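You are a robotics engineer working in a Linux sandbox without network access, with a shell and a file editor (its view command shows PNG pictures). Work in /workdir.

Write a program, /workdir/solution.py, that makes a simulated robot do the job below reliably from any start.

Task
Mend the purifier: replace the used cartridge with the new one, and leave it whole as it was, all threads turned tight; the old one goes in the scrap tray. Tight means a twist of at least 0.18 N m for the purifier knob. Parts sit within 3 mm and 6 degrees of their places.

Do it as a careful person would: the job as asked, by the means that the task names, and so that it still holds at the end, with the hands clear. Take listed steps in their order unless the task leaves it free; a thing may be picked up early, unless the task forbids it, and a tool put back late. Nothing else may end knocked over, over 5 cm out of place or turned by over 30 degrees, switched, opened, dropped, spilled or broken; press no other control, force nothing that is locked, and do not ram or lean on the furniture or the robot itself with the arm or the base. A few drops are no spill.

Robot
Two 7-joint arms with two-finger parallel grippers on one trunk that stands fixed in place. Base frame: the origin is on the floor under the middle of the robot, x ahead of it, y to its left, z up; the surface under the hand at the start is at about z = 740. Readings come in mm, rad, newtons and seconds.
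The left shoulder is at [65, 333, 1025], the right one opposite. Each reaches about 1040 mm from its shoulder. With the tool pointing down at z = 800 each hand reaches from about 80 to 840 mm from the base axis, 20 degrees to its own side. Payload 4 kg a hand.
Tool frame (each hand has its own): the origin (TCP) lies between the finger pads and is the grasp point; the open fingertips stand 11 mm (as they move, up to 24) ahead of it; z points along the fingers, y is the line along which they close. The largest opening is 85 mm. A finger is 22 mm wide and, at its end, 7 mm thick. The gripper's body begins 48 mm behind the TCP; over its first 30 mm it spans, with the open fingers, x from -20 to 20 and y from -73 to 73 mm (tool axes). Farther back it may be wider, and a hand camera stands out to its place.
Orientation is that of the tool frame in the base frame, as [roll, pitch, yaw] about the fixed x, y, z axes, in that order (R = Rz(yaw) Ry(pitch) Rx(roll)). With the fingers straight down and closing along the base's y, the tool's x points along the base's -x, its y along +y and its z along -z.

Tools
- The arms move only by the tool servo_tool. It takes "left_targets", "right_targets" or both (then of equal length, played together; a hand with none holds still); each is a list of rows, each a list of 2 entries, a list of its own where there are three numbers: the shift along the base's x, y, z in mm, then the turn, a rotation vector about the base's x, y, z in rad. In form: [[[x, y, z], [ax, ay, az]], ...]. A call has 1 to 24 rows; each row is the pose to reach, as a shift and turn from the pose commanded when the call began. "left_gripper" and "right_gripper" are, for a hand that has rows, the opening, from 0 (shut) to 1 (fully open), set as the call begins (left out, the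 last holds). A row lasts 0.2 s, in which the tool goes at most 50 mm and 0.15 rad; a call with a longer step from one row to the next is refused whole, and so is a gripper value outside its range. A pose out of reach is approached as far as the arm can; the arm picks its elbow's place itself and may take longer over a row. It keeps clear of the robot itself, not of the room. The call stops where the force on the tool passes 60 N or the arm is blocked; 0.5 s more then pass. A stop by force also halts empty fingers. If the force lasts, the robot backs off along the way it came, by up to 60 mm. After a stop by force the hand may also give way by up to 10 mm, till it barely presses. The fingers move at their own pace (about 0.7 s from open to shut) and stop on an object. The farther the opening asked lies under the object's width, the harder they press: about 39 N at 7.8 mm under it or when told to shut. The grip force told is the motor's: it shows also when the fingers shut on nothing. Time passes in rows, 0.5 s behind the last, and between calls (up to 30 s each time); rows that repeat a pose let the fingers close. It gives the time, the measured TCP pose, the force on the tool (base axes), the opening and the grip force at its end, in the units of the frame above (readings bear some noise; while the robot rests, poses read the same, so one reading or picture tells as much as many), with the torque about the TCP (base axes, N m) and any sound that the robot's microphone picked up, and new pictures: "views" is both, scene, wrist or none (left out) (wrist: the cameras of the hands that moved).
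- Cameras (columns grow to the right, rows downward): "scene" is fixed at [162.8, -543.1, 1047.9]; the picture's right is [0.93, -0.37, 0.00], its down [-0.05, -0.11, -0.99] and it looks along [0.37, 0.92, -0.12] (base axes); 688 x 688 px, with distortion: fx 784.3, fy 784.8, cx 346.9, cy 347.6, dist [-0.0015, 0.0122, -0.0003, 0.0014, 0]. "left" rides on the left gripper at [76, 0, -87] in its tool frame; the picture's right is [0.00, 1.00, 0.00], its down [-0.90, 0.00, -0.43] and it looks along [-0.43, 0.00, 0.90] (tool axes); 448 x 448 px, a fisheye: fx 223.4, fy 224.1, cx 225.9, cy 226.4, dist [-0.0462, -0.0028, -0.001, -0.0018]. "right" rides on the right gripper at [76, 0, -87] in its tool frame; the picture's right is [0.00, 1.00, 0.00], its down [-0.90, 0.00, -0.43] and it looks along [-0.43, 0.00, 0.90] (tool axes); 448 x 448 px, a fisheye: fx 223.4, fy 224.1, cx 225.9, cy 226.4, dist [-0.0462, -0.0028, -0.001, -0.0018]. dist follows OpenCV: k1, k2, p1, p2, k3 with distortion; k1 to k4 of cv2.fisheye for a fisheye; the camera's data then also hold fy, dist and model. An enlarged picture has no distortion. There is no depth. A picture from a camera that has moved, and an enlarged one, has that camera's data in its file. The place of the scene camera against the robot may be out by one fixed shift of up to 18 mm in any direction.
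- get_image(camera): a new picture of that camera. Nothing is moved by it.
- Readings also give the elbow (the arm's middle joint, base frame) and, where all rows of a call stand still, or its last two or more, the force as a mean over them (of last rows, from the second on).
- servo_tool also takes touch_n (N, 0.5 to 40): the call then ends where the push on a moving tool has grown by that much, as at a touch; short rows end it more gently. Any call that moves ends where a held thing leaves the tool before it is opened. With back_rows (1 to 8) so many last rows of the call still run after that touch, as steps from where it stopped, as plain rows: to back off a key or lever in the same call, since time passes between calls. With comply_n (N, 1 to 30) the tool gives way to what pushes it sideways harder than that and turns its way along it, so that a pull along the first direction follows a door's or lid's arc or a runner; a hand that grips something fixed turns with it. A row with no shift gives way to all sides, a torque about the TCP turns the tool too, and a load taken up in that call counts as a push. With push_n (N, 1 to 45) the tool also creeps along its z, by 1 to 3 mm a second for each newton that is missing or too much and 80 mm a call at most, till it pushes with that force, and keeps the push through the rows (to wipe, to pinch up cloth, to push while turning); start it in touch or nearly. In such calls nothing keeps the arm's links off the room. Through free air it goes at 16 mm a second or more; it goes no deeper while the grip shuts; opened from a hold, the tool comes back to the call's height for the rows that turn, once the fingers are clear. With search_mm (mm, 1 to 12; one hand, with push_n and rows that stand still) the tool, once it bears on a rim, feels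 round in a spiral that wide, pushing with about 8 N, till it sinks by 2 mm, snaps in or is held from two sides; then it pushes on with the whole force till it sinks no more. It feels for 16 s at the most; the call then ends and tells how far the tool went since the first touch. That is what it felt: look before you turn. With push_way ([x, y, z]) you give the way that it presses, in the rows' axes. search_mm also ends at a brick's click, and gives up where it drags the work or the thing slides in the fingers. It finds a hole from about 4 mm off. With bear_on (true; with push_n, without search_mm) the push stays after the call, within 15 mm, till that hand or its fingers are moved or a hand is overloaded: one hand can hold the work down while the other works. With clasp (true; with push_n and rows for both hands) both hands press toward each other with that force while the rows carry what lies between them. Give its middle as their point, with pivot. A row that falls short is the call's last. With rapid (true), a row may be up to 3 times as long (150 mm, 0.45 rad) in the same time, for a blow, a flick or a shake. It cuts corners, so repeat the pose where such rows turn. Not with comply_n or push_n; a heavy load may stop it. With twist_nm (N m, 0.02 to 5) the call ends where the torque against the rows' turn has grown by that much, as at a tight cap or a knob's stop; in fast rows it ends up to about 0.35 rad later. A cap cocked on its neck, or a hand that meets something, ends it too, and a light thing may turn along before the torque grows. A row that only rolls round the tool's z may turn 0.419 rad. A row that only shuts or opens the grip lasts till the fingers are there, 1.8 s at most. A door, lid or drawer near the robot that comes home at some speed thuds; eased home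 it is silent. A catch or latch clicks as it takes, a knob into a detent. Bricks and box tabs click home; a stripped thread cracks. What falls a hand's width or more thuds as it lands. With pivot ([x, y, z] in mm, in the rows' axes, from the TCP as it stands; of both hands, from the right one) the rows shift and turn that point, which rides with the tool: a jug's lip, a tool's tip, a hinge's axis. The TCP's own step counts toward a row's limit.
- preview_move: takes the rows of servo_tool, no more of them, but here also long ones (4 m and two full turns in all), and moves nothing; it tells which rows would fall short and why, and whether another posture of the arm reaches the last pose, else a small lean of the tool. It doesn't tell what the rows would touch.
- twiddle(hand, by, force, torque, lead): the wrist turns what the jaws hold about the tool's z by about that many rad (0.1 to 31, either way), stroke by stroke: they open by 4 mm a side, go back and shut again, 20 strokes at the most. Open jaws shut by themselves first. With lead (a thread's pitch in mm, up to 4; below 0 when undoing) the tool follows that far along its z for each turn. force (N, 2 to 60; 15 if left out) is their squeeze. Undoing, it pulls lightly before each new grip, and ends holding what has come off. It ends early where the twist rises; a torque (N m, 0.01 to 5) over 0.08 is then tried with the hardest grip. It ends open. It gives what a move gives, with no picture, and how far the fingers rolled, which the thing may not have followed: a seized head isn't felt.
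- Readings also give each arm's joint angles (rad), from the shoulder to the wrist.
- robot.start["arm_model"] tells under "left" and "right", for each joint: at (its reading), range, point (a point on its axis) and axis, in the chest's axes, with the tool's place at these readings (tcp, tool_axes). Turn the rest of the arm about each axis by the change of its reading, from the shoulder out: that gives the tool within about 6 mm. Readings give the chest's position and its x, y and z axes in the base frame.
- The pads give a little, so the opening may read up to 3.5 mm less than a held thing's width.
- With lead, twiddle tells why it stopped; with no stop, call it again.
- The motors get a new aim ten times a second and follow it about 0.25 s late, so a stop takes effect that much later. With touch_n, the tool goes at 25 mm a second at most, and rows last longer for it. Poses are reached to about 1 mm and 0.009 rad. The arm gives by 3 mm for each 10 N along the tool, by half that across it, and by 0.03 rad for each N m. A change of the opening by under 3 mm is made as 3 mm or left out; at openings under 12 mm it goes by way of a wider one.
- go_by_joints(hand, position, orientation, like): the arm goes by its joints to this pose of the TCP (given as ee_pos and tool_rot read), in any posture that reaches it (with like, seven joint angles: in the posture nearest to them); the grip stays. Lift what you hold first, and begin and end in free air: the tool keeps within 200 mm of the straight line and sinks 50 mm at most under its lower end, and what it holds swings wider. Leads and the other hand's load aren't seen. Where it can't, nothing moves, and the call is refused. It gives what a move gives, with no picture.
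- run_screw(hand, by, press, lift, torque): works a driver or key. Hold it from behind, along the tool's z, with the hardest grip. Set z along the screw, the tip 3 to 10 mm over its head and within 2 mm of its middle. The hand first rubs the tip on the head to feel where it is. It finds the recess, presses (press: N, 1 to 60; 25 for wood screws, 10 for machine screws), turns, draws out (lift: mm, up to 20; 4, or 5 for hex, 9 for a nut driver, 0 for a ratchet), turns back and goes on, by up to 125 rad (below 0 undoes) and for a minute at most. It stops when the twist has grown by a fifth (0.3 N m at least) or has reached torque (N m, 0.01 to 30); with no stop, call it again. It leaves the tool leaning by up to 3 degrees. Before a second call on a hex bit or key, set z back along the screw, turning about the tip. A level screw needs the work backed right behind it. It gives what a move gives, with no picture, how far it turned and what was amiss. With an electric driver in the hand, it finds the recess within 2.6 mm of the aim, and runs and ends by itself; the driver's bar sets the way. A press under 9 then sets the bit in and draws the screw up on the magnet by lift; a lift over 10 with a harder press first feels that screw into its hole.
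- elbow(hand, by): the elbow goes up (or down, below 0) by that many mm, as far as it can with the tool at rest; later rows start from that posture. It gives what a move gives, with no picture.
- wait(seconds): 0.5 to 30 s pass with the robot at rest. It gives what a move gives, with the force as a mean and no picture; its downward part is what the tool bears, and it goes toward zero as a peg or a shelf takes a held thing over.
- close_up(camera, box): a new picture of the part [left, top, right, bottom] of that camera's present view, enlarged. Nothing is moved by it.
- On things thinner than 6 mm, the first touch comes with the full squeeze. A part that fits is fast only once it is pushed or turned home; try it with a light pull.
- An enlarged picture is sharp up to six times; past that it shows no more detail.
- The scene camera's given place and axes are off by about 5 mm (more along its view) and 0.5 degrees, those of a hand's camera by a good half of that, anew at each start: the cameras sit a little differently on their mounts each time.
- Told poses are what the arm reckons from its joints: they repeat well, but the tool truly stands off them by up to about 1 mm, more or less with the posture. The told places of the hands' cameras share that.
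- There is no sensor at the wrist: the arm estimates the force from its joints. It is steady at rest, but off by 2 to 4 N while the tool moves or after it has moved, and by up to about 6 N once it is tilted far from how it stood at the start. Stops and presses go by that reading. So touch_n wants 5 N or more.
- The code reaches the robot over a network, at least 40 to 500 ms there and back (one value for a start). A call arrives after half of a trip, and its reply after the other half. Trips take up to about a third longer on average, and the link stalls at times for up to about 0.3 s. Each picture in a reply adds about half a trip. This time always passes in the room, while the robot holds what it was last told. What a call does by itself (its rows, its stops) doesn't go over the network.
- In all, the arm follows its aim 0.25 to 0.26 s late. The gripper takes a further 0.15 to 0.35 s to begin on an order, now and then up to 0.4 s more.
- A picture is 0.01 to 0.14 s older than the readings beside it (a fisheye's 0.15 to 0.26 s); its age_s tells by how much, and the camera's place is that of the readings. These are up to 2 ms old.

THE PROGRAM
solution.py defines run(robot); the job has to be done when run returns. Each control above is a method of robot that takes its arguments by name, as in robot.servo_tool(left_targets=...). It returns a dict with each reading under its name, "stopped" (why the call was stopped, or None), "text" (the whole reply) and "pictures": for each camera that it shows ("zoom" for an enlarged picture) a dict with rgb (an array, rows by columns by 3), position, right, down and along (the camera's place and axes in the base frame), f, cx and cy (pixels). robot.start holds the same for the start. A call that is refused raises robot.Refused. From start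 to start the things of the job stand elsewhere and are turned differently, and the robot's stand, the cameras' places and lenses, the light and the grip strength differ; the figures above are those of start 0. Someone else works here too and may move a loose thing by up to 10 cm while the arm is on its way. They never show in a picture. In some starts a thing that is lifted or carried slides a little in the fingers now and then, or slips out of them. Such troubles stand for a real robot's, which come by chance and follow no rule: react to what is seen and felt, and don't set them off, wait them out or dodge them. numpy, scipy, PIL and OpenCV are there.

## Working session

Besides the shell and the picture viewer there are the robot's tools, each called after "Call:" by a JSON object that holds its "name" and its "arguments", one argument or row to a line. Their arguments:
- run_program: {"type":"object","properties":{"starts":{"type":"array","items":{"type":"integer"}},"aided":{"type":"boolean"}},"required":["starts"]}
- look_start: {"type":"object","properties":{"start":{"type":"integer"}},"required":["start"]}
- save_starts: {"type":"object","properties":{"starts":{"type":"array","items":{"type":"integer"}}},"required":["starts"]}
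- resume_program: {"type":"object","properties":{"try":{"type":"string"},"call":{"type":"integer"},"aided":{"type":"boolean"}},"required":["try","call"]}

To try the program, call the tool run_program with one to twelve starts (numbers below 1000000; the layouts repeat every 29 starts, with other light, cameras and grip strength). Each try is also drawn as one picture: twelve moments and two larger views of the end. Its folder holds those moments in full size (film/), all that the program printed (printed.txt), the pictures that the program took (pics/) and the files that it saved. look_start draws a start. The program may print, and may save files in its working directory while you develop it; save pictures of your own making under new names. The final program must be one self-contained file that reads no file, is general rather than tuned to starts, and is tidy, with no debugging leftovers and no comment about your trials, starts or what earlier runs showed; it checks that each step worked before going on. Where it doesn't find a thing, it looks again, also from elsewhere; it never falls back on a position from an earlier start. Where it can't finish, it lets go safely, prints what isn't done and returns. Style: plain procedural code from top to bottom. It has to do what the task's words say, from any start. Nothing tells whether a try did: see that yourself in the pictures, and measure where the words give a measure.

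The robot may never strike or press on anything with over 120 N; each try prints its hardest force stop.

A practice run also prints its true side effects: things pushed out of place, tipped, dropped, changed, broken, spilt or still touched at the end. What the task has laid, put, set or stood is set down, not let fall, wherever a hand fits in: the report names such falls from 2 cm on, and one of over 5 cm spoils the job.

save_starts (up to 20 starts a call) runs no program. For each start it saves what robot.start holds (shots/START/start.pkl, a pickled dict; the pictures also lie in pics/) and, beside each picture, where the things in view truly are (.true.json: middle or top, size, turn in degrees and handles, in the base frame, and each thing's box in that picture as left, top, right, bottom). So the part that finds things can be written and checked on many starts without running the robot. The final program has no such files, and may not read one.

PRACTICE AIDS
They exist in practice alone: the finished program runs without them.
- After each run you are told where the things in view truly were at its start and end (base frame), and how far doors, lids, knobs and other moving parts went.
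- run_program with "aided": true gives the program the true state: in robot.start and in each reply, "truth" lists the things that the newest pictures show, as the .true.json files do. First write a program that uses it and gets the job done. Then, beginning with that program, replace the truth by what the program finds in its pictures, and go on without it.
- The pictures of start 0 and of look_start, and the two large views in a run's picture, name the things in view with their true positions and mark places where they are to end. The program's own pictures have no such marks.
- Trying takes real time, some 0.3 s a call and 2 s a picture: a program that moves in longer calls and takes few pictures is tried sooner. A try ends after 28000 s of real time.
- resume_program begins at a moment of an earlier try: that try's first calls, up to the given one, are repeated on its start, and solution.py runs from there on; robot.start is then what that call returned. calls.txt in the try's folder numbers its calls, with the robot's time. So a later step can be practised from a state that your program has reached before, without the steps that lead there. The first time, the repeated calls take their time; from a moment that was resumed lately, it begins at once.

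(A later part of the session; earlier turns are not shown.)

View /workdir/dev/a.png

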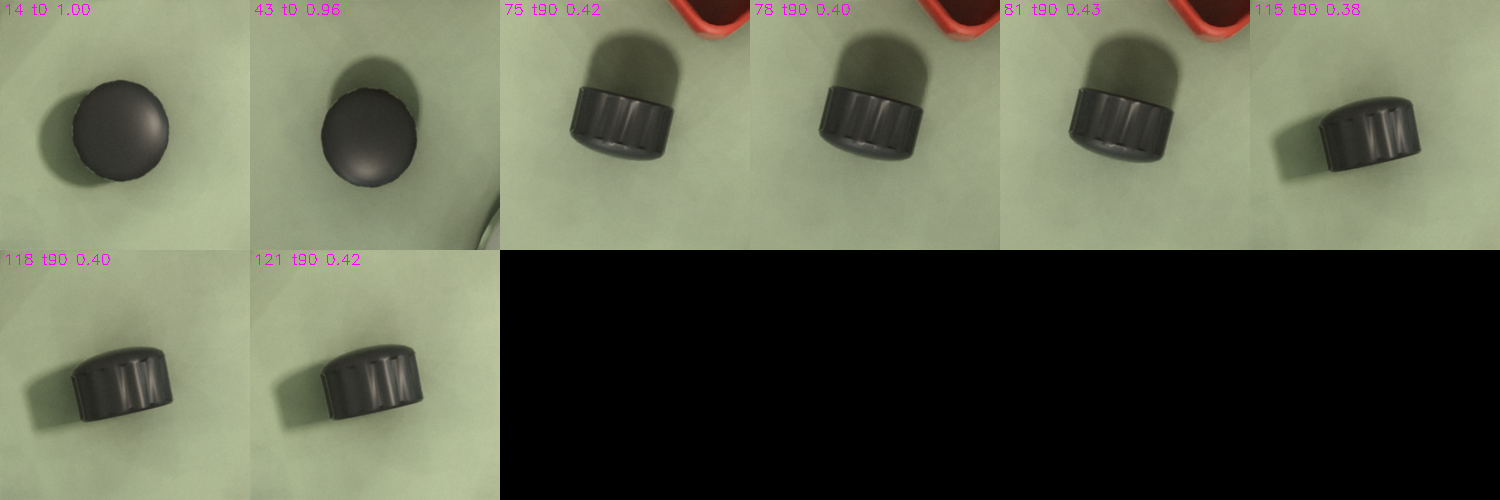

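```bash
cd /workdir; wc -l dev/p1.py dev/p2.py; cat dev/p1.py
```

```text
  388 dev/p1.py
  722 dev/p2.py
 1110 total
"""Replace the cartridge of the water purifier.

The left hand takes the purifier apart (knob, housing, seal ring, used cartridge), stands the
used cartridge in the scrap tray and builds the purifier up again round the new one. Every thing
is measured with the hand's camera just before it is taken or built upon.

Lengths are in mm, angles in rad. A thing's place is the middle of its top. A pose of the hand is
[x, y, z, heading, lean]: the heading is the way from the TCP to the camera seen from above, the
lean tips the fingers from straight down toward that way.
"""
from collections import namedtuple
from contextlib import suppress
from types import SimpleNamespace

import cv2
import numpy as np
from scipy import ndimage
from scipy.optimize import least_squares
from scipy.spatial.transform import Rotation

# ---------------------------------------------------------------- the robot and the things

TABLE = 740.0
UP = np.array([0.0, 0.0, 1.0])
UPRIGHT = np.array([1, 1, 1, 1, 0])     # a pose times this has no lean
SHOULDER = np.array([65.0, 333.0, 1025.0])
UPPER_ARM, FOREARM, HAND_LENGTH = 421.0, 317.0, 310.0
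ARM_SPAN = (340.0, 715.0)               # shoulder to wrist, with a little to spare
WRIST_BEND = 1.9
CAMERA = np.array([76.0, 0.0, -87.0])   # in the tool frame
ROD_TOP = TABLE + 135.0
TRAVEL = ROD_TOP + 22.0                 # nothing that the hand carries hangs lower on the way
TRAY_FLOOR = 4.0
PITCH = 1.25
THREAD = 7.0                            # a loose knob rests this far over its seat
TIGHT = 0.18                            # N m
TIP = np.array([-0.7, 0.87])            # two leans of the hand, a quarter turn apart

# One half of the hand behind its fingers, as boxes in the tool frame: body, camera, plug, neck, wrist.
HAND = [[(-20, 20), (0, 74), (-80, -48)], [(30, 102), (0, 25), (-110, -72)],
        [(-72, -20), (0, 30), (-120, -78)], [(-55, 55), (0, 55), (-250, -130)], [(-65, 65), (0, 65), (-370, -260)]]
MARGINS = np.array([0, 6, 12, 18, 27])

KNOB, HOUSING, RING = "knob", "housing", "seal ring"
USED, NEW, FOOT, TRAY = "used cartridge", "new cartridge", "foot", "scrap tray"

# seat: its top over the table when built in; grip: the TCP's height over its top when held;
# tip: the share of a quarter turn from which, having lain on its side, it settles upright
Part = namedtuple("Part", "radius height seat grip tip colour")
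PARTS = {
    KNOB: Part(18.5, 24.0, 148.0, 1.5, 0.65, "dark"),
    HOUSING: Part(29.0, 102.0, 124.0, -8.0, 0.97, "white"),
    RING: Part(19.0, 16.0, 118.0, 8.5, 0.55, "blue"),
    USED: Part(22.0, 80.0, 102.0, -7.0, 0.97, "tan"),
    NEW: Part(22.0, 80.0, 102.0, -7.0, 0.97, "white"),
    FOOT: Part(65.0, 22.0, 22.0, None, None, "white"),
    TRAY: Part(85.0, 30.0, None, None, None, "red"),
}

# Circular edges: radius, depth under the top, and which side of them the camera sees.
CARTRIDGE_RIMS = [(22.0, 0.7, "far"), (21.3, 0.0, "near"), (22.0, 7.3, "near"), (12.2, 0.0, "all"), (10.0, 2.5, "far")]
RIMS = {
    KNOB: [(18.7, 6.0, "far"), (18.7, 7.3, "near"), (18.7, 24.0, "near")],
    HOUSING: [(29.0, 0.4, "far"), (28.6, 0.0, "near"), (29.1, 24.3, "near"), (29.1, 32.3, "near"), (4.7, 0.0, "all")],
    RING: [(19.0, 0.7, "far"), (18.3, 0.0, "near"), (19.0, 15.5, "near"), (6.4, 0.0, "all")],
    USED: CARTRIDGE_RIMS,
    NEW: CARTRIDGE_RIMS,
    FOOT: [(65.0, 8.0, "all")],
}

# Colours on circles round a thing's place: colour, radius, and the share of the circle it needs.
LOOKS = {
    KNOB: [("dark", 7, 0.6), ("dark", 14, 0.7), ("not dark", 24, 0.6)],
    HOUSING: [("white", 13, 0.7), ("white", 24, 0.7)],
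    RING: [("blue", 11, 0.7), ("blue", 16, 0.8), ("not blue", 25, 0.6)],
    USED: [("tan", 15, 0.7), ("tan", 19, 0.7), ("not tan", 28, 0.5)],
    NEW: [("dark", 7, 0.5), ("white", 15, 0.8), ("white", 19, 0.8)],
    FOOT: [("not table", 25, 0.6), ("not table", 42, 0.6), ("white", 52, 0.5), ("table", 72, 0.6)],
    TRAY: [("red", 35, 0.6), ("red", 45, 0.8), ("red", 52, 0.8), ("not red", 90, 0.9)],
}

# The middle line of the spout: outward from the rod, to the left of that, height over the table.
BEND = np.linspace(0.0, np.pi, 13)
SPOUT = np.stack([55 + 18.5 * (1 - np.cos(BEND)), 19 * (1 - np.cos(BEND)), 95 + 26 * np.sin(BEND)], 1)

# The map of the table: one point for each cell.
CELL = 3.0
GRID = np.stack(np.meshgrid(np.arange(150, 1000, CELL), np.arange(-200, 680, CELL), indexing="ij"), -1)


class Setback(Exception):
    """A step went wrong; it may be tried again."""


class Stuck(Exception):
    """The job can't be finished."""


def at_height(xy, z):
    xy = np.asarray(xy, float)[..., :2]
    return np.concatenate([xy, np.full(xy.shape[:-1] + (1,), float(z))], -1)


def circle(count):
    angles = np.linspace(0, 2 * np.pi, count, endpoint=False)
    return np.stack([np.cos(angles), np.sin(angles), np.zeros(count)], 1)


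def lattice(*spans):
    """All combinations of the values in the spans, as rows."""
    return np.stack(np.meshgrid(*spans), -1).reshape(-1, len(spans)).astype(float)


def way(angle):
    return np.array([np.cos(angle), np.sin(angle), 0.0])


def cells_near(points, radius):
    return np.any([np.linalg.norm(GRID - point[:2], axis=-1) < radius for point in points], 0)


def tool_axes(heading, lean):
    """The tool's x, y and z axes, as columns."""
    x, y, cos, sin = np.cos(heading), np.sin(heading), np.cos(lean), np.sin(lean)
    return np.array([[x * cos, y, x * sin], [y * cos, -x, y * sin], [sin, 0.0, -cos]])


def spout_line(foot, angle):
    return at_height(foot, TABLE) + Rotation.from_euler("z", angle).apply(SPOUT)


# ---------------------------------------------------------------- pictures

def remounted(picture, mount):
    """The picture with its camera shifted by mount[:3] and turned by mount[3:], in its own axes."""
    axes = np.stack([picture["right"], picture["down"], picture["along"]], 1)
    right, down, along = (axes @ Rotation.from_rotvec(mount[3:]).as_matrix()).T
    return dict(picture, position=picture["position"] + axes @ mount[:3], right=right, down=down, along=along)


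def project(picture, points):
    """Pixels of points in a fisheye or an enlarged picture."""
    rays = points - picture["position"]
    x, y, z = rays @ picture["right"], rays @ picture["down"], rays @ picture["along"]
    if picture.get("model") == "fisheye":
        across = np.hypot(x, y) + 1e-9
        angle = np.minimum(np.arctan2(across, z), 1.6)
        scale = angle * np.polyval(np.append(picture["dist"][::-1], 1.0), angle ** 2) / across
    else:
        scale = 1 / z
    return np.stack([picture["cx"] + picture["f"] * x * scale,
                     picture["cy"] + picture.get("fy", picture["f"]) * y * scale], -1)


def sample(image, pixels):
    """The image's values at pixels given as a table of [column, row]."""
    return cv2.remap(image, pixels.astype(np.float32), None, cv2.INTER_LINEAR)


def tones(picture):
    """Per pixel, in logarithms: red over green, blue over green, and brightness."""
    log = np.log(cv2.GaussianBlur(picture["rgb"].astype(np.float32), (0, 0), 1.0) + 8)
    return np.dstack([log[..., 0] - log[..., 1], log[..., 2] - log[..., 1], log.mean(2)])


def table_tint(pictures):
    """The table's two colour tones: the commonest ones where the work lies."""
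    x, y = GRID[..., 0], GRID[..., 1]
    points = at_height(GRID[(x > 400) & (x < 620) & (y > 60) & (y < 440)], TABLE)[None]
    seen = np.concatenate([sample(tones(p), project(p, points))[0, :, :2] for p in pictures])
    tint = np.median(seen, 0)
    for _ in range(3):
        tint = np.median(seen[np.linalg.norm(seen - tint, axis=1) < 0.06], 0)
    return tint


def colour_masks(picture, tint, hidden):
    """Which pixels have which colour. hidden: outlines, as points in space, of what blocks the view."""
    tone = tones(picture)
    red, blue = tone[..., 0] - tint[0], tone[..., 1] - tint[1]
    paleness = (0.05 * red + 0.12 * blue) / 0.0169     # 0 on the table, 1 on white and grey things
    off_hue = np.abs(0.92 * red - 0.38 * blue)
    rows, columns = np.indices(red.shape)
    seen = (np.hypot(columns - picture["cx"], rows - picture["cy"]) < 0.48 * len(rows)).astype(np.uint8)
    for points in hidden:
        cv2.fillConvexPoly(seen, cv2.convexHull(project(picture, points).astype(np.int32)), 0)
    green = (paleness < 0.5) & (paleness > -2) & (off_hue < 0.07) & (seen > 0)
    light = tone[..., 2] - np.median(tone[..., 2][green if green.any() else seen > 0])
    grey = (off_hue < 0.2) & (paleness > -0.3) & (paleness < 2.6)
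    masks = {
        "seen": seen > 0,
        "table": green & (light > -1.0),
        "white": grey & (paleness > 0.4) & (light > -0.4),
        "dark": (grey & (light < -0.35)) | ((light < -1.0) & (red < 0.4) & (red > -0.3)),
        "blue": (red < 0.1) & (blue - red > 0.28),
        "tan": (red > 0.12) & (red < 0.45) & (blue < -0.15),
        "red": red > 0.5,
    }
    masks["ground"] = masks["table"] | masks["red"]
    return {name: (mask & (seen > 0)).astype(np.float32) for name, mask in masks.items()}


def on_circles(looks, z):
    """Looks with points in place of their radii."""
    return [(colour, radius * circle(16) + z * UP, share) for colour, radius, share in looks]


def lying_looks(name, angle):
    """The colours in and round a part that lies on its side, along the angle."""
    part = PARTS[name]
    half, spread = part.height / 2, np.linspace(-1, 1, 4)
    inside = lattice((half - 3) * spread, (part.radius - 3) * spread)
    beside = lattice((half - 3) * spread, [-part.radius - 5, part.radius + 5])
    beyond = lattice([-1.1 * half - 5, 1.1 * half + 5], (part.radius - 3) * spread)
    looks = [(part.colour, inside, 0.6), ("not ground", inside, 0.8), ("ground", beside, 0.4), ("ground", beyond, 0.4)]
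    turn = Rotation.from_euler("z", angle)
    return [(colour, turn.apply(at_height(xy, TABLE + part.radius)), share) for colour, xy, share in looks]


def match(pictures, looks, xy):
    """How well (0 to 1, a little more for a full match) the looks fit at the places xy."""
    score, fullness = np.ones(len(xy)), np.zeros(len(xy))
    for colour, offsets, share in looks:
        points = at_height(xy, 0)[:, None] + offsets
        hits, seen = 0.0, 0.0
        for picture in pictures:
            pixels = project(picture, points)
            hits = hits + sample(picture["masks"][colour.replace("not ", "")], pixels).sum(1)
            seen = seen + sample(picture["masks"]["seen"], pixels).sum(1)
        part = (seen - hits if colour.startswith("not ") else hits) / np.maximum(seen, 0.75 * len(offsets))
        score *= np.minimum(part / share, 1)
        fullness += part / len(looks)
    return score * (0.8 + 0.25 * fullness)


def best_match(pictures, looks, cells):
    """The place among the map's cells where the looks fit best, and its score."""
    xy = GRID[::2, ::2][cells[::2, ::2]]
    if not len(xy):
        return np.zeros(2), 0.0
    steps = np.linspace(-0.35, 0.35, 33) * max(np.abs(offsets[:, :2]).max() for _, offsets, _ in looks)
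    near = xy[np.argmax(match(pictures, looks, xy))] + lattice(steps, steps)
    score = match(pictures, looks, near)
    return np.average(near, 0, np.maximum(score - score.max() + 0.05, 0)), score.max()


def find_lying(pictures, name, cells):
    """Where among the cells a part lies on its side: its middle, the angle of its axis, the score."""
    angles = np.radians(np.arange(0, 180, 7.5))
    places, scores = zip(*(best_match(pictures, lying_looks(name, angle), cells) for angle in angles))
    middle = places[np.argmax(scores)]
    weights = np.maximum(np.array(scores) - max(scores) + 0.03, 0) * (np.linalg.norm(places - middle, axis=1) < 15)
    return at_height(middle, TABLE + PARTS[name].radius), np.angle(weights @ np.exp(2j * angles)) / 2, max(scores)


def map_table(pictures):
    """The cells of the map where the bare table shows, the x of its front edge, the y of the wall."""
    pixels = [project(p, at_height(GRID, TABLE)) for p in pictures]
    votes = sum(sample(p["masks"]["table"], at) for p, at in zip(pictures, pixels))
    seen = sum(sample(p["masks"]["seen"], at) for p, at in zip(pictures, pixels))
    free = (votes > np.maximum(0.4 * seen, 0.5)).astype(np.uint8)
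    labels, _ = ndimage.label(ndimage.binary_opening(cv2.medianBlur(free, 5), iterations=2))
    free = labels == 1 + np.argmax(np.bincount(labels.ravel(), minlength=2)[1:])
    x, y = GRID[..., 0], GRID[..., 1]
    front = np.median(np.where(free, x, np.inf).min(0)[free.sum(0) > 60])
    wall = np.percentile(np.where(free, y, -np.inf).max(1)[free.sum(1) > 80], 25)    # its shadows look green
    return free, front, wall


def spout_angle(pictures, foot):
    """The way in which the spout stands: where its bend shows as a line on any ground."""
    angles = np.radians(np.arange(0, 360, 2.0))
    lines = np.stack([spout_line(foot, angle)[2:] for angle in angles])
    chords = lines[:, -1:] - lines[:, :1]
    side = np.cross(UP, chords / np.linalg.norm(chords, axis=-1, keepdims=True)) * 9
    score = np.zeros(len(angles))
    for picture in pictures:
        tone = tones(picture) * np.float32([3, 3, 1])
        middle, left, right = (sample(tone, project(picture, lines + k * side)) for k in (0, 1, -1))
        ridge = np.minimum(np.linalg.norm(middle - left, axis=-1), np.linalg.norm(middle - right, axis=-1))
        ridge = np.clip(ridge - 0.5 * np.linalg.norm(left - right, axis=-1), 0, 0.3)
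        score += (ridge * sample(picture["masks"]["seen"], project(picture, lines))).sum(1)
    return angles[np.argmax(ndimage.gaussian_filter1d(score, 1.0, mode="wrap"))]


def rim_points(name, camera, held):
    """Points on those rims of a thing that a camera sees (in the thing's axes), and their tangents."""
    around = circle(72)
    if held:
        around = around[np.abs(around[:, 1]) < 0.93]     # the pads hide the rest
    points, tangents = [], []
    for radius, depth, side in RIMS[name]:
        facing = around @ camera > radius
        shown = around[{"all": facing | ~facing, "near": facing, "far": ~facing}[side]][::1 if radius > 8 else 2]
        points.append(radius * shown + depth * UP)
        tangents.append(np.cross(UP, shown))
    return np.concatenate(points), np.concatenate(tangents)


def edge_field(picture, scale):
    """The picture's gradients as xx, 2xy and yy, in units of its grain. scale: pixels to the mm."""
    image = np.log(cv2.GaussianBlur(picture["rgb"].astype(np.float32), (0, 0), max(1.0, 0.2 * scale)) + 25)
    dx, dy = cv2.Sobel(image, -1, 1, 0), cv2.Sobel(image, -1, 0, 1)
    field = np.dstack([(dx * dx).sum(2), 2 * (dx * dy).sum(2), (dy * dy).sum(2)])
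    return field / (np.median(field[..., 0] + field[..., 2]) + 1e-6)


def edge_strength(field, pixels, normals):
    weights = np.stack([normals[..., 0] ** 2, normals[..., 0] * normals[..., 1], normals[..., 1] ** 2], -1)
    return np.sqrt(np.maximum((sample(field, pixels) * weights).sum(-1), 0))


def fit_rims(picture, name, top, axes, shifts, tilts=(0.0,), held=False):
    """Fit a thing's rims to the edges in an enlarged picture.

    The thing is sought at top + axes @ shift, upright along -axes[:, 2] but for a tilt about
    axes[:, 1]; shifts and tilts are the first guesses. A held thing's tilt is fitted too.
    Returns [shift, tilt] and the share of the rims that lies on an edge.
    """
    camera = tool_axes(0, np.mean(tilts)) @ axes.T @ (picture["position"] - top) * [1, -1, -1]
    points, tangents = rim_points(name, camera, held)
    scale = picture["f"] / np.linalg.norm(top - picture["position"])
    field, free = edge_field(picture, scale), 4 if held else 3

    def pixels(shift, tilt, model=points):
        turned = model * [1, -1, -1] @ tool_axes(0, tilt)
        return project(picture, top + (turned + shift) @ axes.T)

    def normals(shift, tilt):
        along = pixels(shift, tilt, points + 0.01 * tangents) - pixels(shift, tilt)
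        return along[:, ::-1] * [1, -1] / np.linalg.norm(along, axis=1, keepdims=True)

    def refine(found):
        for band in (1.2, 0.8, 0.5, 0.5):
            normal, steps = normals(found[:3], found[3]), np.linspace(-band, band, 31) * scale
            lines = pixels(found[:3], found[3])[:, None] + normal[:, None] * steps[:, None]
            strength = edge_strength(field, lines, normal[:, None])
            peak = np.argmax(strength, 1)
            marks = lines[np.arange(len(lines)), peak]
            clear = (strength.max(1) > 2) & (peak > 0) & (peak < len(steps) - 1)
            if clear.sum() < 12:
                return found, 0.0

            def misses(values):
                values = np.append(values, found[free:])
                return ((pixels(values[:3], values[3]) - marks) * normal).sum(1)[clear] / scale

            found[:free] = least_squares(misses, found[:free], loss="cauchy", f_scale=0.15,
                                         x_scale=[1, 1, 3, 0.03][:free], max_nfev=15).x
        return found, np.sum(np.abs(misses(found[:free])) < 0.3) / len(points)

    # For the rough search, faint and strong edges count alike.
    even = field / (cv2.GaussianBlur(field[..., 0] + field[..., 2], (0, 0), scale) + 9)[..., None]
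    even = cv2.GaussianBlur(even, (0, 0), 0.35 * scale)
    guesses = np.concatenate([np.column_stack([shifts, np.full(len(shifts), tilt)]) for tilt in tilts])
    scores = np.concatenate([edge_strength(even, pixels(shifts[:, None], tilt), normals(np.zeros(3), tilt)).mean(1)
                             for tilt in tilts])
    return max((refine(guess) for guess in guesses[np.argsort(-scores)[:5]]), key=lambda fit: fit[1])


def fit_standing(picture, name, guess):
    """The top of an upright thing near guess as its rims show it, and the share of them that fits."""
    steps, axes = np.linspace(-10, 10, 31), tool_axes(0, 0)
    found, share = fit_rims(picture, name, guess, axes, lattice(steps, steps, [-8, -4, 0, 4, 8]))
    return guess + axes @ found[:3], share


def on_level(picture, point, z):
    """Where the ray from the camera through the point meets the height z."""
    ray = point - picture["position"]
    return picture["position"] + ray * (z - picture["position"][2]) / ray[2]


def solve_mount(views, z):
    """The error of the camera's mount from views (picture, fitted point) of one point at height z."""
    marks = [project(picture, point) for picture, point in views]

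    def misses(values):
        point = at_height(values[6:], z)
        errors = [(project(remounted(picture, values[:6]), point) - mark)
                  * np.linalg.norm(point - picture["position"]) / picture["f"]
                  for (picture, _), mark in zip(views, marks)]
        return np.concatenate(errors + [0.15 * values[:6] / [2.5, 2.5, 2.5, 0.005, 0.005, 0.005]])

    start = np.append(np.zeros(6), np.mean([point[:2] for _, point in views], 0))
    solution = least_squares(misses, start, x_scale=[1, 1, 1, 0.005, 0.005, 0.005, 1, 1])
    return solution.x[:6], at_height(solution.x[6:], z), np.abs(solution.fun[:-6]).max()
```

```bash
cd /workdir; sed -n 1,420p dev/p2.py
```

```text
# ---------------------------------------------------------------- moving the hand

def tool_frame(job):
    """The TCP's position and the tool's axes, as last read."""
    axes = Rotation.from_euler("xyz", job.reading["left_tool_rot"]).as_matrix()
    return np.array(job.reading["left_ee_pos"], float), axes


def bearing(point):
    """The way from the shoulder to the point: at this heading the wrist has room to both sides."""
    return np.arctan2(point[1] - SHOULDER[1], point[0] - SHOULDER[0])


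def nearest_turn(angle, near):
    """The angle, give or take whole turns, that lies nearest to near."""
    return near + (angle - near + np.pi) % (2 * np.pi) - np.pi


def hand_pose(job):
    """The hand's pose as last read; the wrist's roll tells which way round its heading is wound."""
    position, axes = tool_frame(job)
    heading = nearest_turn(np.arctan2(axes[0, 1], -axes[1, 1]), bearing(position) - job.reading["left_joint angles"][6])
    return np.append(position, [heading, np.arcsin(axes[2, 0])])


def with_height(pose, z):
    return np.concatenate([pose[:2], [z], pose[3:]])


def move(job, pose, step=40.0, **options):
    """Go straight toward the pose, by step mm a row. Returns why the hand stopped, or None."""
    for _ in range(4):
        start, (position, axes) = hand_pose(job), tool_frame(job)
        change = pose - start
        count = int(max(np.linalg.norm(change[:3]) / step, np.linalg.norm(change[3:]) / 0.11)) + 1
        path = start + np.outer(np.arange(1, count + 1)[:23] / count, change)
        rows = [[(p[:3] - position).tolist(), Rotation.from_matrix(tool_axes(*p[3:]) @ axes.T).as_rotvec().tolist()]
                for p in path]
        job.reading = job.robot.servo_tool(left_targets=rows + rows[-1:], **options)
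        if job.reading["stopped"] or count <= 23:
            break
    if job.held and not holds(job, job.held):
        raise Setback(f"the {job.held} slipped out of the fingers")
    return job.reading["stopped"]


def go(job, pose, **options):
    """Go to the pose through free air."""
    for _ in range(2):
        stopped = move(job, pose, **options)
        miss = hand_pose(job) - pose
        if stopped or abs(job.reading["left_force"][2]) > 15:
            raise Setback(f"the hand met something on its way ({stopped})")
        if np.linalg.norm(miss[:3]) < 3 and np.linalg.norm(miss[3:]) < 0.04:
            return
    raise Setback("the hand didn't reach its pose")


def feel_down(job, pose, step=5.0, force=7.0):
    """Go toward the pose till the hand meets something. Returns the height that is left."""
    for _ in range(4):
        before = hand_pose(job)[2]
        if not move(job, pose, step, touch_n=force) or before - hand_pose(job)[2] < 1.0:
            break
    return hand_pose(job)[2] - pose[2]


def set_fingers(job, width):
    job.reading = job.robot.servo_tool(left_targets=[[[0, 0, 0], [0, 0, 0]]], left_gripper=min(width / 85, 1.0))


def holds(job, name):
    return (abs(job.reading["left_gripper_width"] - 2 * PARTS[name].radius + 1) < 3.5
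            and job.reading["left_gripper_force"] > 10)


def travel_height(name):
    """The TCP's height on the way, with that part in the hand or with none."""
    return TRAVEL + max(28.0, PARTS[name].height + PARTS[name].grip if name else 0.0)


def rise(job):
    pose = hand_pose(job)
    if pose[2] < travel_height(job.held) - 3:
        go(job, with_height(pose, travel_height(job.held)), step=20.0)


# ---------------------------------------------------------------- choosing poses and spots

def place_of(job, name):
    return at_height(job.places[FOOT], TABLE + PARTS[name].seat) if name in job.built else job.places[name]


def cells_of_things(job, margin):
    return np.any([cells_near([place], PARTS[name].radius + margin) for name, place in job.places.items()], 0)


def reliefs(job, spared=()):
    """How high things may stand within each of the MARGINS, but for those at the spared places.

    What is neither bare table nor a known thing is taken to rise steeply from its edge.
    """
    unknown = ~job.free & ~cells_of_things(job, 15)
    heights = np.where(unknown, 45 + 2 * CELL * ndimage.distance_transform_edt(unknown), 0.0)
    heights[GRID[..., 0] < job.front] = 0.0
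    heights[GRID[..., 1] > job.wall] = 500.0
    things = [(spout_line(job.places[FOOT], job.spout), 8.0, TABLE + SPOUT[:, 2].max() + 4),
              ([job.places[FOOT]], PARTS[HOUSING].radius, ROD_TOP)]
    things += [([place], PARTS[name].radius, place[2]) for name, place in job.places.items()]
    for points, radius, top in things:
        cells = cells_near(points, radius)
        heights[cells] = np.maximum(heights[cells], top - TABLE)
    for place in spared:
        heights[cells_near([place], PARTS[HOUSING].radius + 4)] = 0.0
    return np.stack([ndimage.maximum_filter(heights, 2 * int(margin / CELL) + 1) for margin in MARGINS])


def hand_outline(name):
    """Points all through the hand that is open round the part, the fingers' ends first."""
    inner = PARTS[name].radius + 10
    boxes = [[(-11, 11), (inner, inner + 12), (-10, 21)]] + [[(-16, 16), (inner, inner + 28), (-45, -12)]] + HAND
    halves = [lattice(*(np.linspace(low, high, int((high - low) / 15) + 2) for low, high in box)) for box in boxes]
    points = [np.concatenate([half, half * [1, -1, 1]]) for half in halves]
    return points[0], np.concatenate(points[1:])


def view_pose(point, z, heading, lean):
    """The pose at the height z that puts the camera straight over the point."""
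    return np.append(at_height(point - tool_axes(heading, lean) @ CAMERA, z), [heading, lean])


def within_reach(pose):
    """Whether the arm's elbow and wrist can bend so as to bring the hand into the pose."""
    along = tool_axes(*pose[3:])[:, 2]
    wrist = pose[:3] - HAND_LENGTH * along - SHOULDER
    span = np.linalg.norm(wrist)
    if not ARM_SPAN[0] < span < ARM_SPAN[1]:
        return False
    slope = np.arccos((span ** 2 + FOREARM ** 2 - UPPER_ARM ** 2) / (2 * span * FOREARM))
    return np.arccos(wrist @ along / span) - slope < WRIST_BEND


def cell_index(points):
    cells = ((points[:, :2] - GRID[0, 0]) / CELL).round().astype(int)
    return tuple(np.clip(cells, 0, np.array(GRID.shape[:2]) - 1).T)


def clearance(heights, outline, pose):
    """The gap between the hand and the nearest thing; below 0 where they would meet."""
    tips, body = (pose[:3] + points @ tool_axes(*pose[3:]).T for points in outline)
    tips[:, 2] = np.maximum(tips[:, 2], TABLE + 20)      # they may come near the bare table
    points = np.concatenate([tips, body])
    rows, columns = cell_index(points)
    return np.maximum(points[:, 2] - TABLE - heights[:, rows, columns], MARGINS[:, None] - 4).min()


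def awkwardness(job, heights, outline, pose):
    """What speaks against coming down into the pose: near things, a turned wrist, a setback there.

    It is infinite if the arm doesn't reach, or if there is no room even at the height of travel.
    """
    turn, over = abs(pose[3] - bearing(pose)), with_height(pose, travel_height(job.held))
    poses = [pose, over, over * UPRIGHT]
    if abs(pose[4]) < 0.5:
        poses.append(view_pose(pose[:3], over[2], *pose[3:]))
    highest = with_height(pose, travel_height(HOUSING if pose[2] > TABLE + 60 else KNOB))
    if turn > 2.5 or not all(within_reach(other) for other in poses + [highest]):
        return np.inf
    gaps = [clearance(heights, outline, other) for other in poses]
    if min(gaps[1:]) < 0:
        return np.inf
    setbacks = sum(np.linalg.norm((pose - other) * [1, 1, 0, 100, 100]) < 60 for other in job.setbacks)
    return 30 * np.exp(-min(gaps) / 7) + turn + 5 * setbacks


def cheapest(options, complaint):
    """The rest of the option (cost, ...) that costs least."""
    best = min(options, key=lambda option: option[0], default=[np.inf])
    if np.isinf(best[0]):
        raise Setback(complaint)
    return best[1:]


def choose_stance(job, top, name, leans=(0.0, 0.15, 0.3, 0.45)):
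    """Heading and lean for handling the part with its top there."""
    heights, outline, point = reliefs(job, [top]), hand_outline(name), top + PARTS[name].grip * UP
    options = [(awkwardness(job, heights, outline, np.append(point, [heading, lean])) + 20 * abs(lean), heading, lean)
               for heading, lean in lattice(bearing(top) + np.arange(-1.6, 1.9, 0.1), leans)]
    return cheapest(options, f"the {name} is out of reach")


def parking_pose(job, name, grips, half_length=0.0):
    """A pose for setting the part on a free spot, with the first of the grips; all of them have room there.

    A grip is (how far the TCP is ahead of the part's middle, its height, the lean). A part that is
    to lie reaches half_length both ways along the heading.
    """
    taken = cells_near(spout_line(job.places[FOOT], job.spout), 25.0) | cells_of_things(job, 5)
    room = CELL * ndimage.distance_transform_edt(job.free & ~taken)
    usable = (room > PARTS[name].radius + 12) & (np.linalg.norm(GRID - SHOULDER[:2], axis=-1) < 650)
    drawback = (0.3 * np.maximum(75 - room, 0) + 0.012 * np.linalg.norm(GRID - job.places[FOOT][:2], axis=-1)
                + 0.2 * np.maximum(GRID[..., 1] - job.wall + 115, 0))
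    heights, outline, options = reliefs(job), hand_outline(name), [(np.inf, None)]
    while usable.any() and drawback[usable].min() + 2 < min(cost for cost, _ in options):
        best = np.argmin(drawback[usable])
        spot = at_height(GRID[usable][best], 0)
        for heading in bearing(spot) + np.arange(-2.4, 2.5, 0.2):
            if room[cell_index(spot + np.outer([-half_length, half_length], way(heading)))].min() > PARTS[name].radius:
                poses = [np.append(spot + ahead * way(heading) + z * UP, [heading, lean]) for ahead, z, lean in grips]
                cost = drawback[usable][best] + sum(awkwardness(job, heights, outline, pose) for pose in poses)
                options.append((cost, poses[0]))
        usable &= ~cells_near([spot], 15)
    return cheapest(options, f"the table has no free spot for the {name}")[0]


# ---------------------------------------------------------------- finding things

def take_picture(job):
    """A picture from the hand, and the outlines of the hand and its load in it."""
    picture = remounted(job.robot.get_image(camera="left")["pictures"]["left"], job.mount)
    outlines = [lattice([-20, 14], np.linspace(-75, 75, 7), [-80, -30, 24])]
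    if job.held:
        part = PARTS[job.held]
        outlines.append(np.concatenate([(part.radius + 4) * circle(12) + (part.grip + depth) * UP
                                        for depth in (0, part.height + 4)]))
    position, axes = tool_frame(job)
    return picture, [position + outline @ axes.T for outline in outlines]


def with_masks(job, picture, outlines):
    return dict(picture, masks=colour_masks(picture, job.tint, outlines))


def enlarge(job, point, radius):
    """An enlarged picture of what lies within the radius of the point."""
    position, axes = tool_frame(job)
    local = (point - position) @ axes
    half = np.clip(job.lens["f"] * radius / np.linalg.norm(local - CAMERA), 38, 150)
    middle = np.clip(project(job.lens, local), half, len(job.lens["rgb"]) - half)
    box = [int(value) for value in np.append(middle - half, middle + half)]
    return remounted(job.robot.close_up(camera="left", box=box)["pictures"]["zoom"], job.mount)


def looks_of(job, name):
    """The colours by which a thing is known where it now stands."""
    z = job.places[name][2]
    looks = on_circles(LOOKS[name], z)
    if name == FOOT and job.built:
        looks += on_circles(LOOKS[job.built[-1]], TABLE + PARTS[job.built[-1]].seat)
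    elif name not in (FOOT, TRAY):
        looks += on_circles([("ground", PARTS[name].radius + gap, 0.6) for gap in (7, 16)], z)
    return looks


def look_down(job, point, stance):
    """A picture with the camera straight over the point."""
    go(job, view_pose(point, travel_height(job.held), *stance))
    return [with_masks(job, *take_picture(job))]


def survey(job, sought):
    """Look over the table from four places, others each time: map it and note where the things stand.

    The sought things may be anywhere, the others are near their last places.
    """
    rise(job)
    go(job, hand_pose(job) * UPRIGHT)
    shots = []
    shift = np.array([[0, 0, 0, 0, 0], [-45, -50, 0, 0, 0], [-45, 45, 0, 0.4, 0]])[job.surveys % 3]
    job.surveys += 1
    for x, y in ((460, 300), (620, 300), (620, 130), (460, 130)):
        go(job, shift + [x, y, 1060.0, 0.0, 0.0])
        shots.append(take_picture(job))
    job.tint = table_tint([picture for picture, _ in shots])
    pictures = [with_masks(job, *shot) for shot in shots]
    free, front, wall = map_table(pictures)
    job.front, job.wall = max(job.front, front), min(job.wall, wall)
    table = (GRID[..., 0] >= job.front) & (GRID[..., 1] <= job.wall)
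    job.free = free & table
    job.ground = (job.ground | free) & table
    job.lost = []
    for name, place in job.places.items():
        for reach in (130, 1500) if name in sought else (130,):
            xy, score = best_match(pictures, looks_of(job, name), job.ground & cells_near([place], reach))
            if score > 0.75:
                job.places[name] = at_height(xy, place[2])
                break
        else:
            job.lost.append(name)
    job.spout = spout_angle(pictures, job.places[FOOT])
    return pictures


def locate(job, name, stance):
    """Measure where a thing stands, with the camera straight over it."""
    base = FOOT if name in job.built else name
    looks = looks_of(job, base)
    for _ in range(3):
        expected = job.places[base]
        pictures = look_down(job, expected, stance)
        xy, score = best_match(pictures, looks, cells_near([expected], 40))
        if score < 0.6:
            break
        job.places[base] = at_height(xy, expected[2])
        if np.linalg.norm(xy - expected[:2]) > 15:
            continue
        if name == TRAY:
            return job.places[TRAY]
        guess = place_of(job, name)
        picture = enlarge(job, guess, PARTS[name].radius + 18)
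        top, share = fit_standing(picture, name, guess)
        if share > 0.55 and abs(top[2] - guess[2]) < 15 and match(pictures, looks, top[None]) > 0.55:
            top = on_level(picture, top, guess[2])
            job.places[base] = at_height(top, expected[2])
            return top
    raise Setback(f"the {name} doesn't show where it was")


def calibrate(job):
    """Find how the camera truly sits on the hand, from views of the knob from several sides."""
    ahead = bearing(job.places[FOOT])
    knob = locate(job, KNOB, [ahead, 0.0])
    views, low = [], travel_height(None)
    for turn, back, z in ((0.0, 1, low), (0.0, 1, low + 60), (-1.3, 0, low), (0.0, 0, low),
                          (0.9, 0, low), (1.8, 0, low), (1.8, 0, low + 60)):
        offset = back * tool_axes(ahead + turn, 0.0) @ CAMERA
        go(job, np.append(at_height(knob - offset, z), [ahead + turn, 0.0]))
        picture = enlarge(job, knob - 12 * UP, 42.0)
        top, share = fit_standing(picture, KNOB, knob)
        if share > 0.6:
            views.append((picture, top - 10 * UP))
    if len(views) < 6:
        raise Setback("the knob doesn't show clearly")
    mount, _, miss = solve_mount(views, knob[2] - 10)
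    if miss > 1.0:
        raise Setback("the views of the knob don't agree")
    job.mount = job.mount + mount


def see_between_fingers(job, name, lean):
    """Where the part's top is in the tool frame, and the lean at which the part stands upright."""
    position, axes = tool_frame(job)
    expected = tool_axes(0, lean).T @ (-PARTS[name].grip * UP)
    top = position + axes @ expected
    picture = enlarge(job, top + axes[:, 2] * 8, PARTS[name].radius + 20)
    shifts = 0.8 * lattice(range(-10, 11), range(-5, 6), range(-15, 16, 2))
    found, share = fit_rims(picture, name, top, axes, shifts, lean + 0.05 * np.arange(-2, 3), held=True)
    if share < 0.45:
        raise Setback(f"the {name} doesn't show between the fingers")
    return expected + found[:3], found[3]


# ---------------------------------------------------------------- the steps

def reach_round(job, name, stance):
    """Bring the open fingers down on both sides of the part."""
    part = PARTS[name]
    pose = np.append(locate(job, name, stance) + part.grip * UP, stance)
    go(job, with_height(pose, travel_height(None)), left_gripper=min((2 * part.radius + 22) / 85, 1.0))
    if feel_down(job, pose) > 3:
        raise Setback(f"the fingers met something over the {name}")
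    job.hold, job.lean = see_between_fingers(job, name, stance[1])
    offset = tool_axes(*stance) @ job.hold + part.grip * UP
    if np.linalg.norm(offset[:2]) > 4 or abs(offset[2]) > 14:
        raise Setback(f"the {name} isn't in the middle of the fingers")
    return pose


def note_held(job, name):
    job.held = name
    if name in job.built:
        job.built.remove(name)
    else:
        del job.places[name]


def pick_up(job, name):
    reach_round(job, name, choose_stance(job, place_of(job, name), name))
    set_fingers(job, 0.0)
    if not holds(job, name):
        raise Setback(f"the fingers didn't shut on the {name}")
    note_held(job, name)
    rise(job)


def unscrew_knob(job):
    """Turn the knob off its thread and lift it."""
    pose = reach_round(job, KNOB, [bearing(job.places[FOOT]) - 1.2, 0.0])
    for turns in range(2, 14, 2):
        job.reading = job.robot.twiddle(hand="left", by=-4 * np.pi, force=20, lead=-PITCH)
        if holds(job, KNOB):
            note_held(job, KNOB)
            return rise(job)
        if job.reading["stopped"]:
            break
        go(job, np.append(pose[:3] + min(turns * PITCH, THREAD) * UP, [hand_pose(job)[3], 0.0]))
    raise Setback("the knob didn't come off")


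def seat_for(job, name, goal):
    """Where the held part's top is to end, looked at afresh, and the heading to bring it there."""
    part = PARTS[name]
    if goal is not None:
        top = at_height(job.places[goal], TABLE + (part.seat if goal == FOOT else part.height + TRAY_FLOOR))
        stance = choose_stance(job, top, name, [job.lean])
        return at_height(locate(job, goal, stance), top[2]), stance[0]
    pose = parking_pose(job, name, [(0.0, TABLE + part.height + part.grip, job.lean)])
    bare = on_circles([("table", radius, 0.9) for radius in np.arange(5, part.radius + 12, 8)], TABLE)
    if match(look_down(job, pose[:3], pose[3:]), bare, pose[None]) < 0.9:
        raise Setback(f"the spot for the {name} is taken")
    return at_height(pose, TABLE + part.height), pose[3]


def put_down(job, name, goal):
    """Lower the held part onto the rod (goal FOOT), into the tray or (goal None) onto the table."""
    part = PARTS[name]
    top, heading = seat_for(job, name, goal)
    on_thread = name == KNOB and goal == FOOT
```

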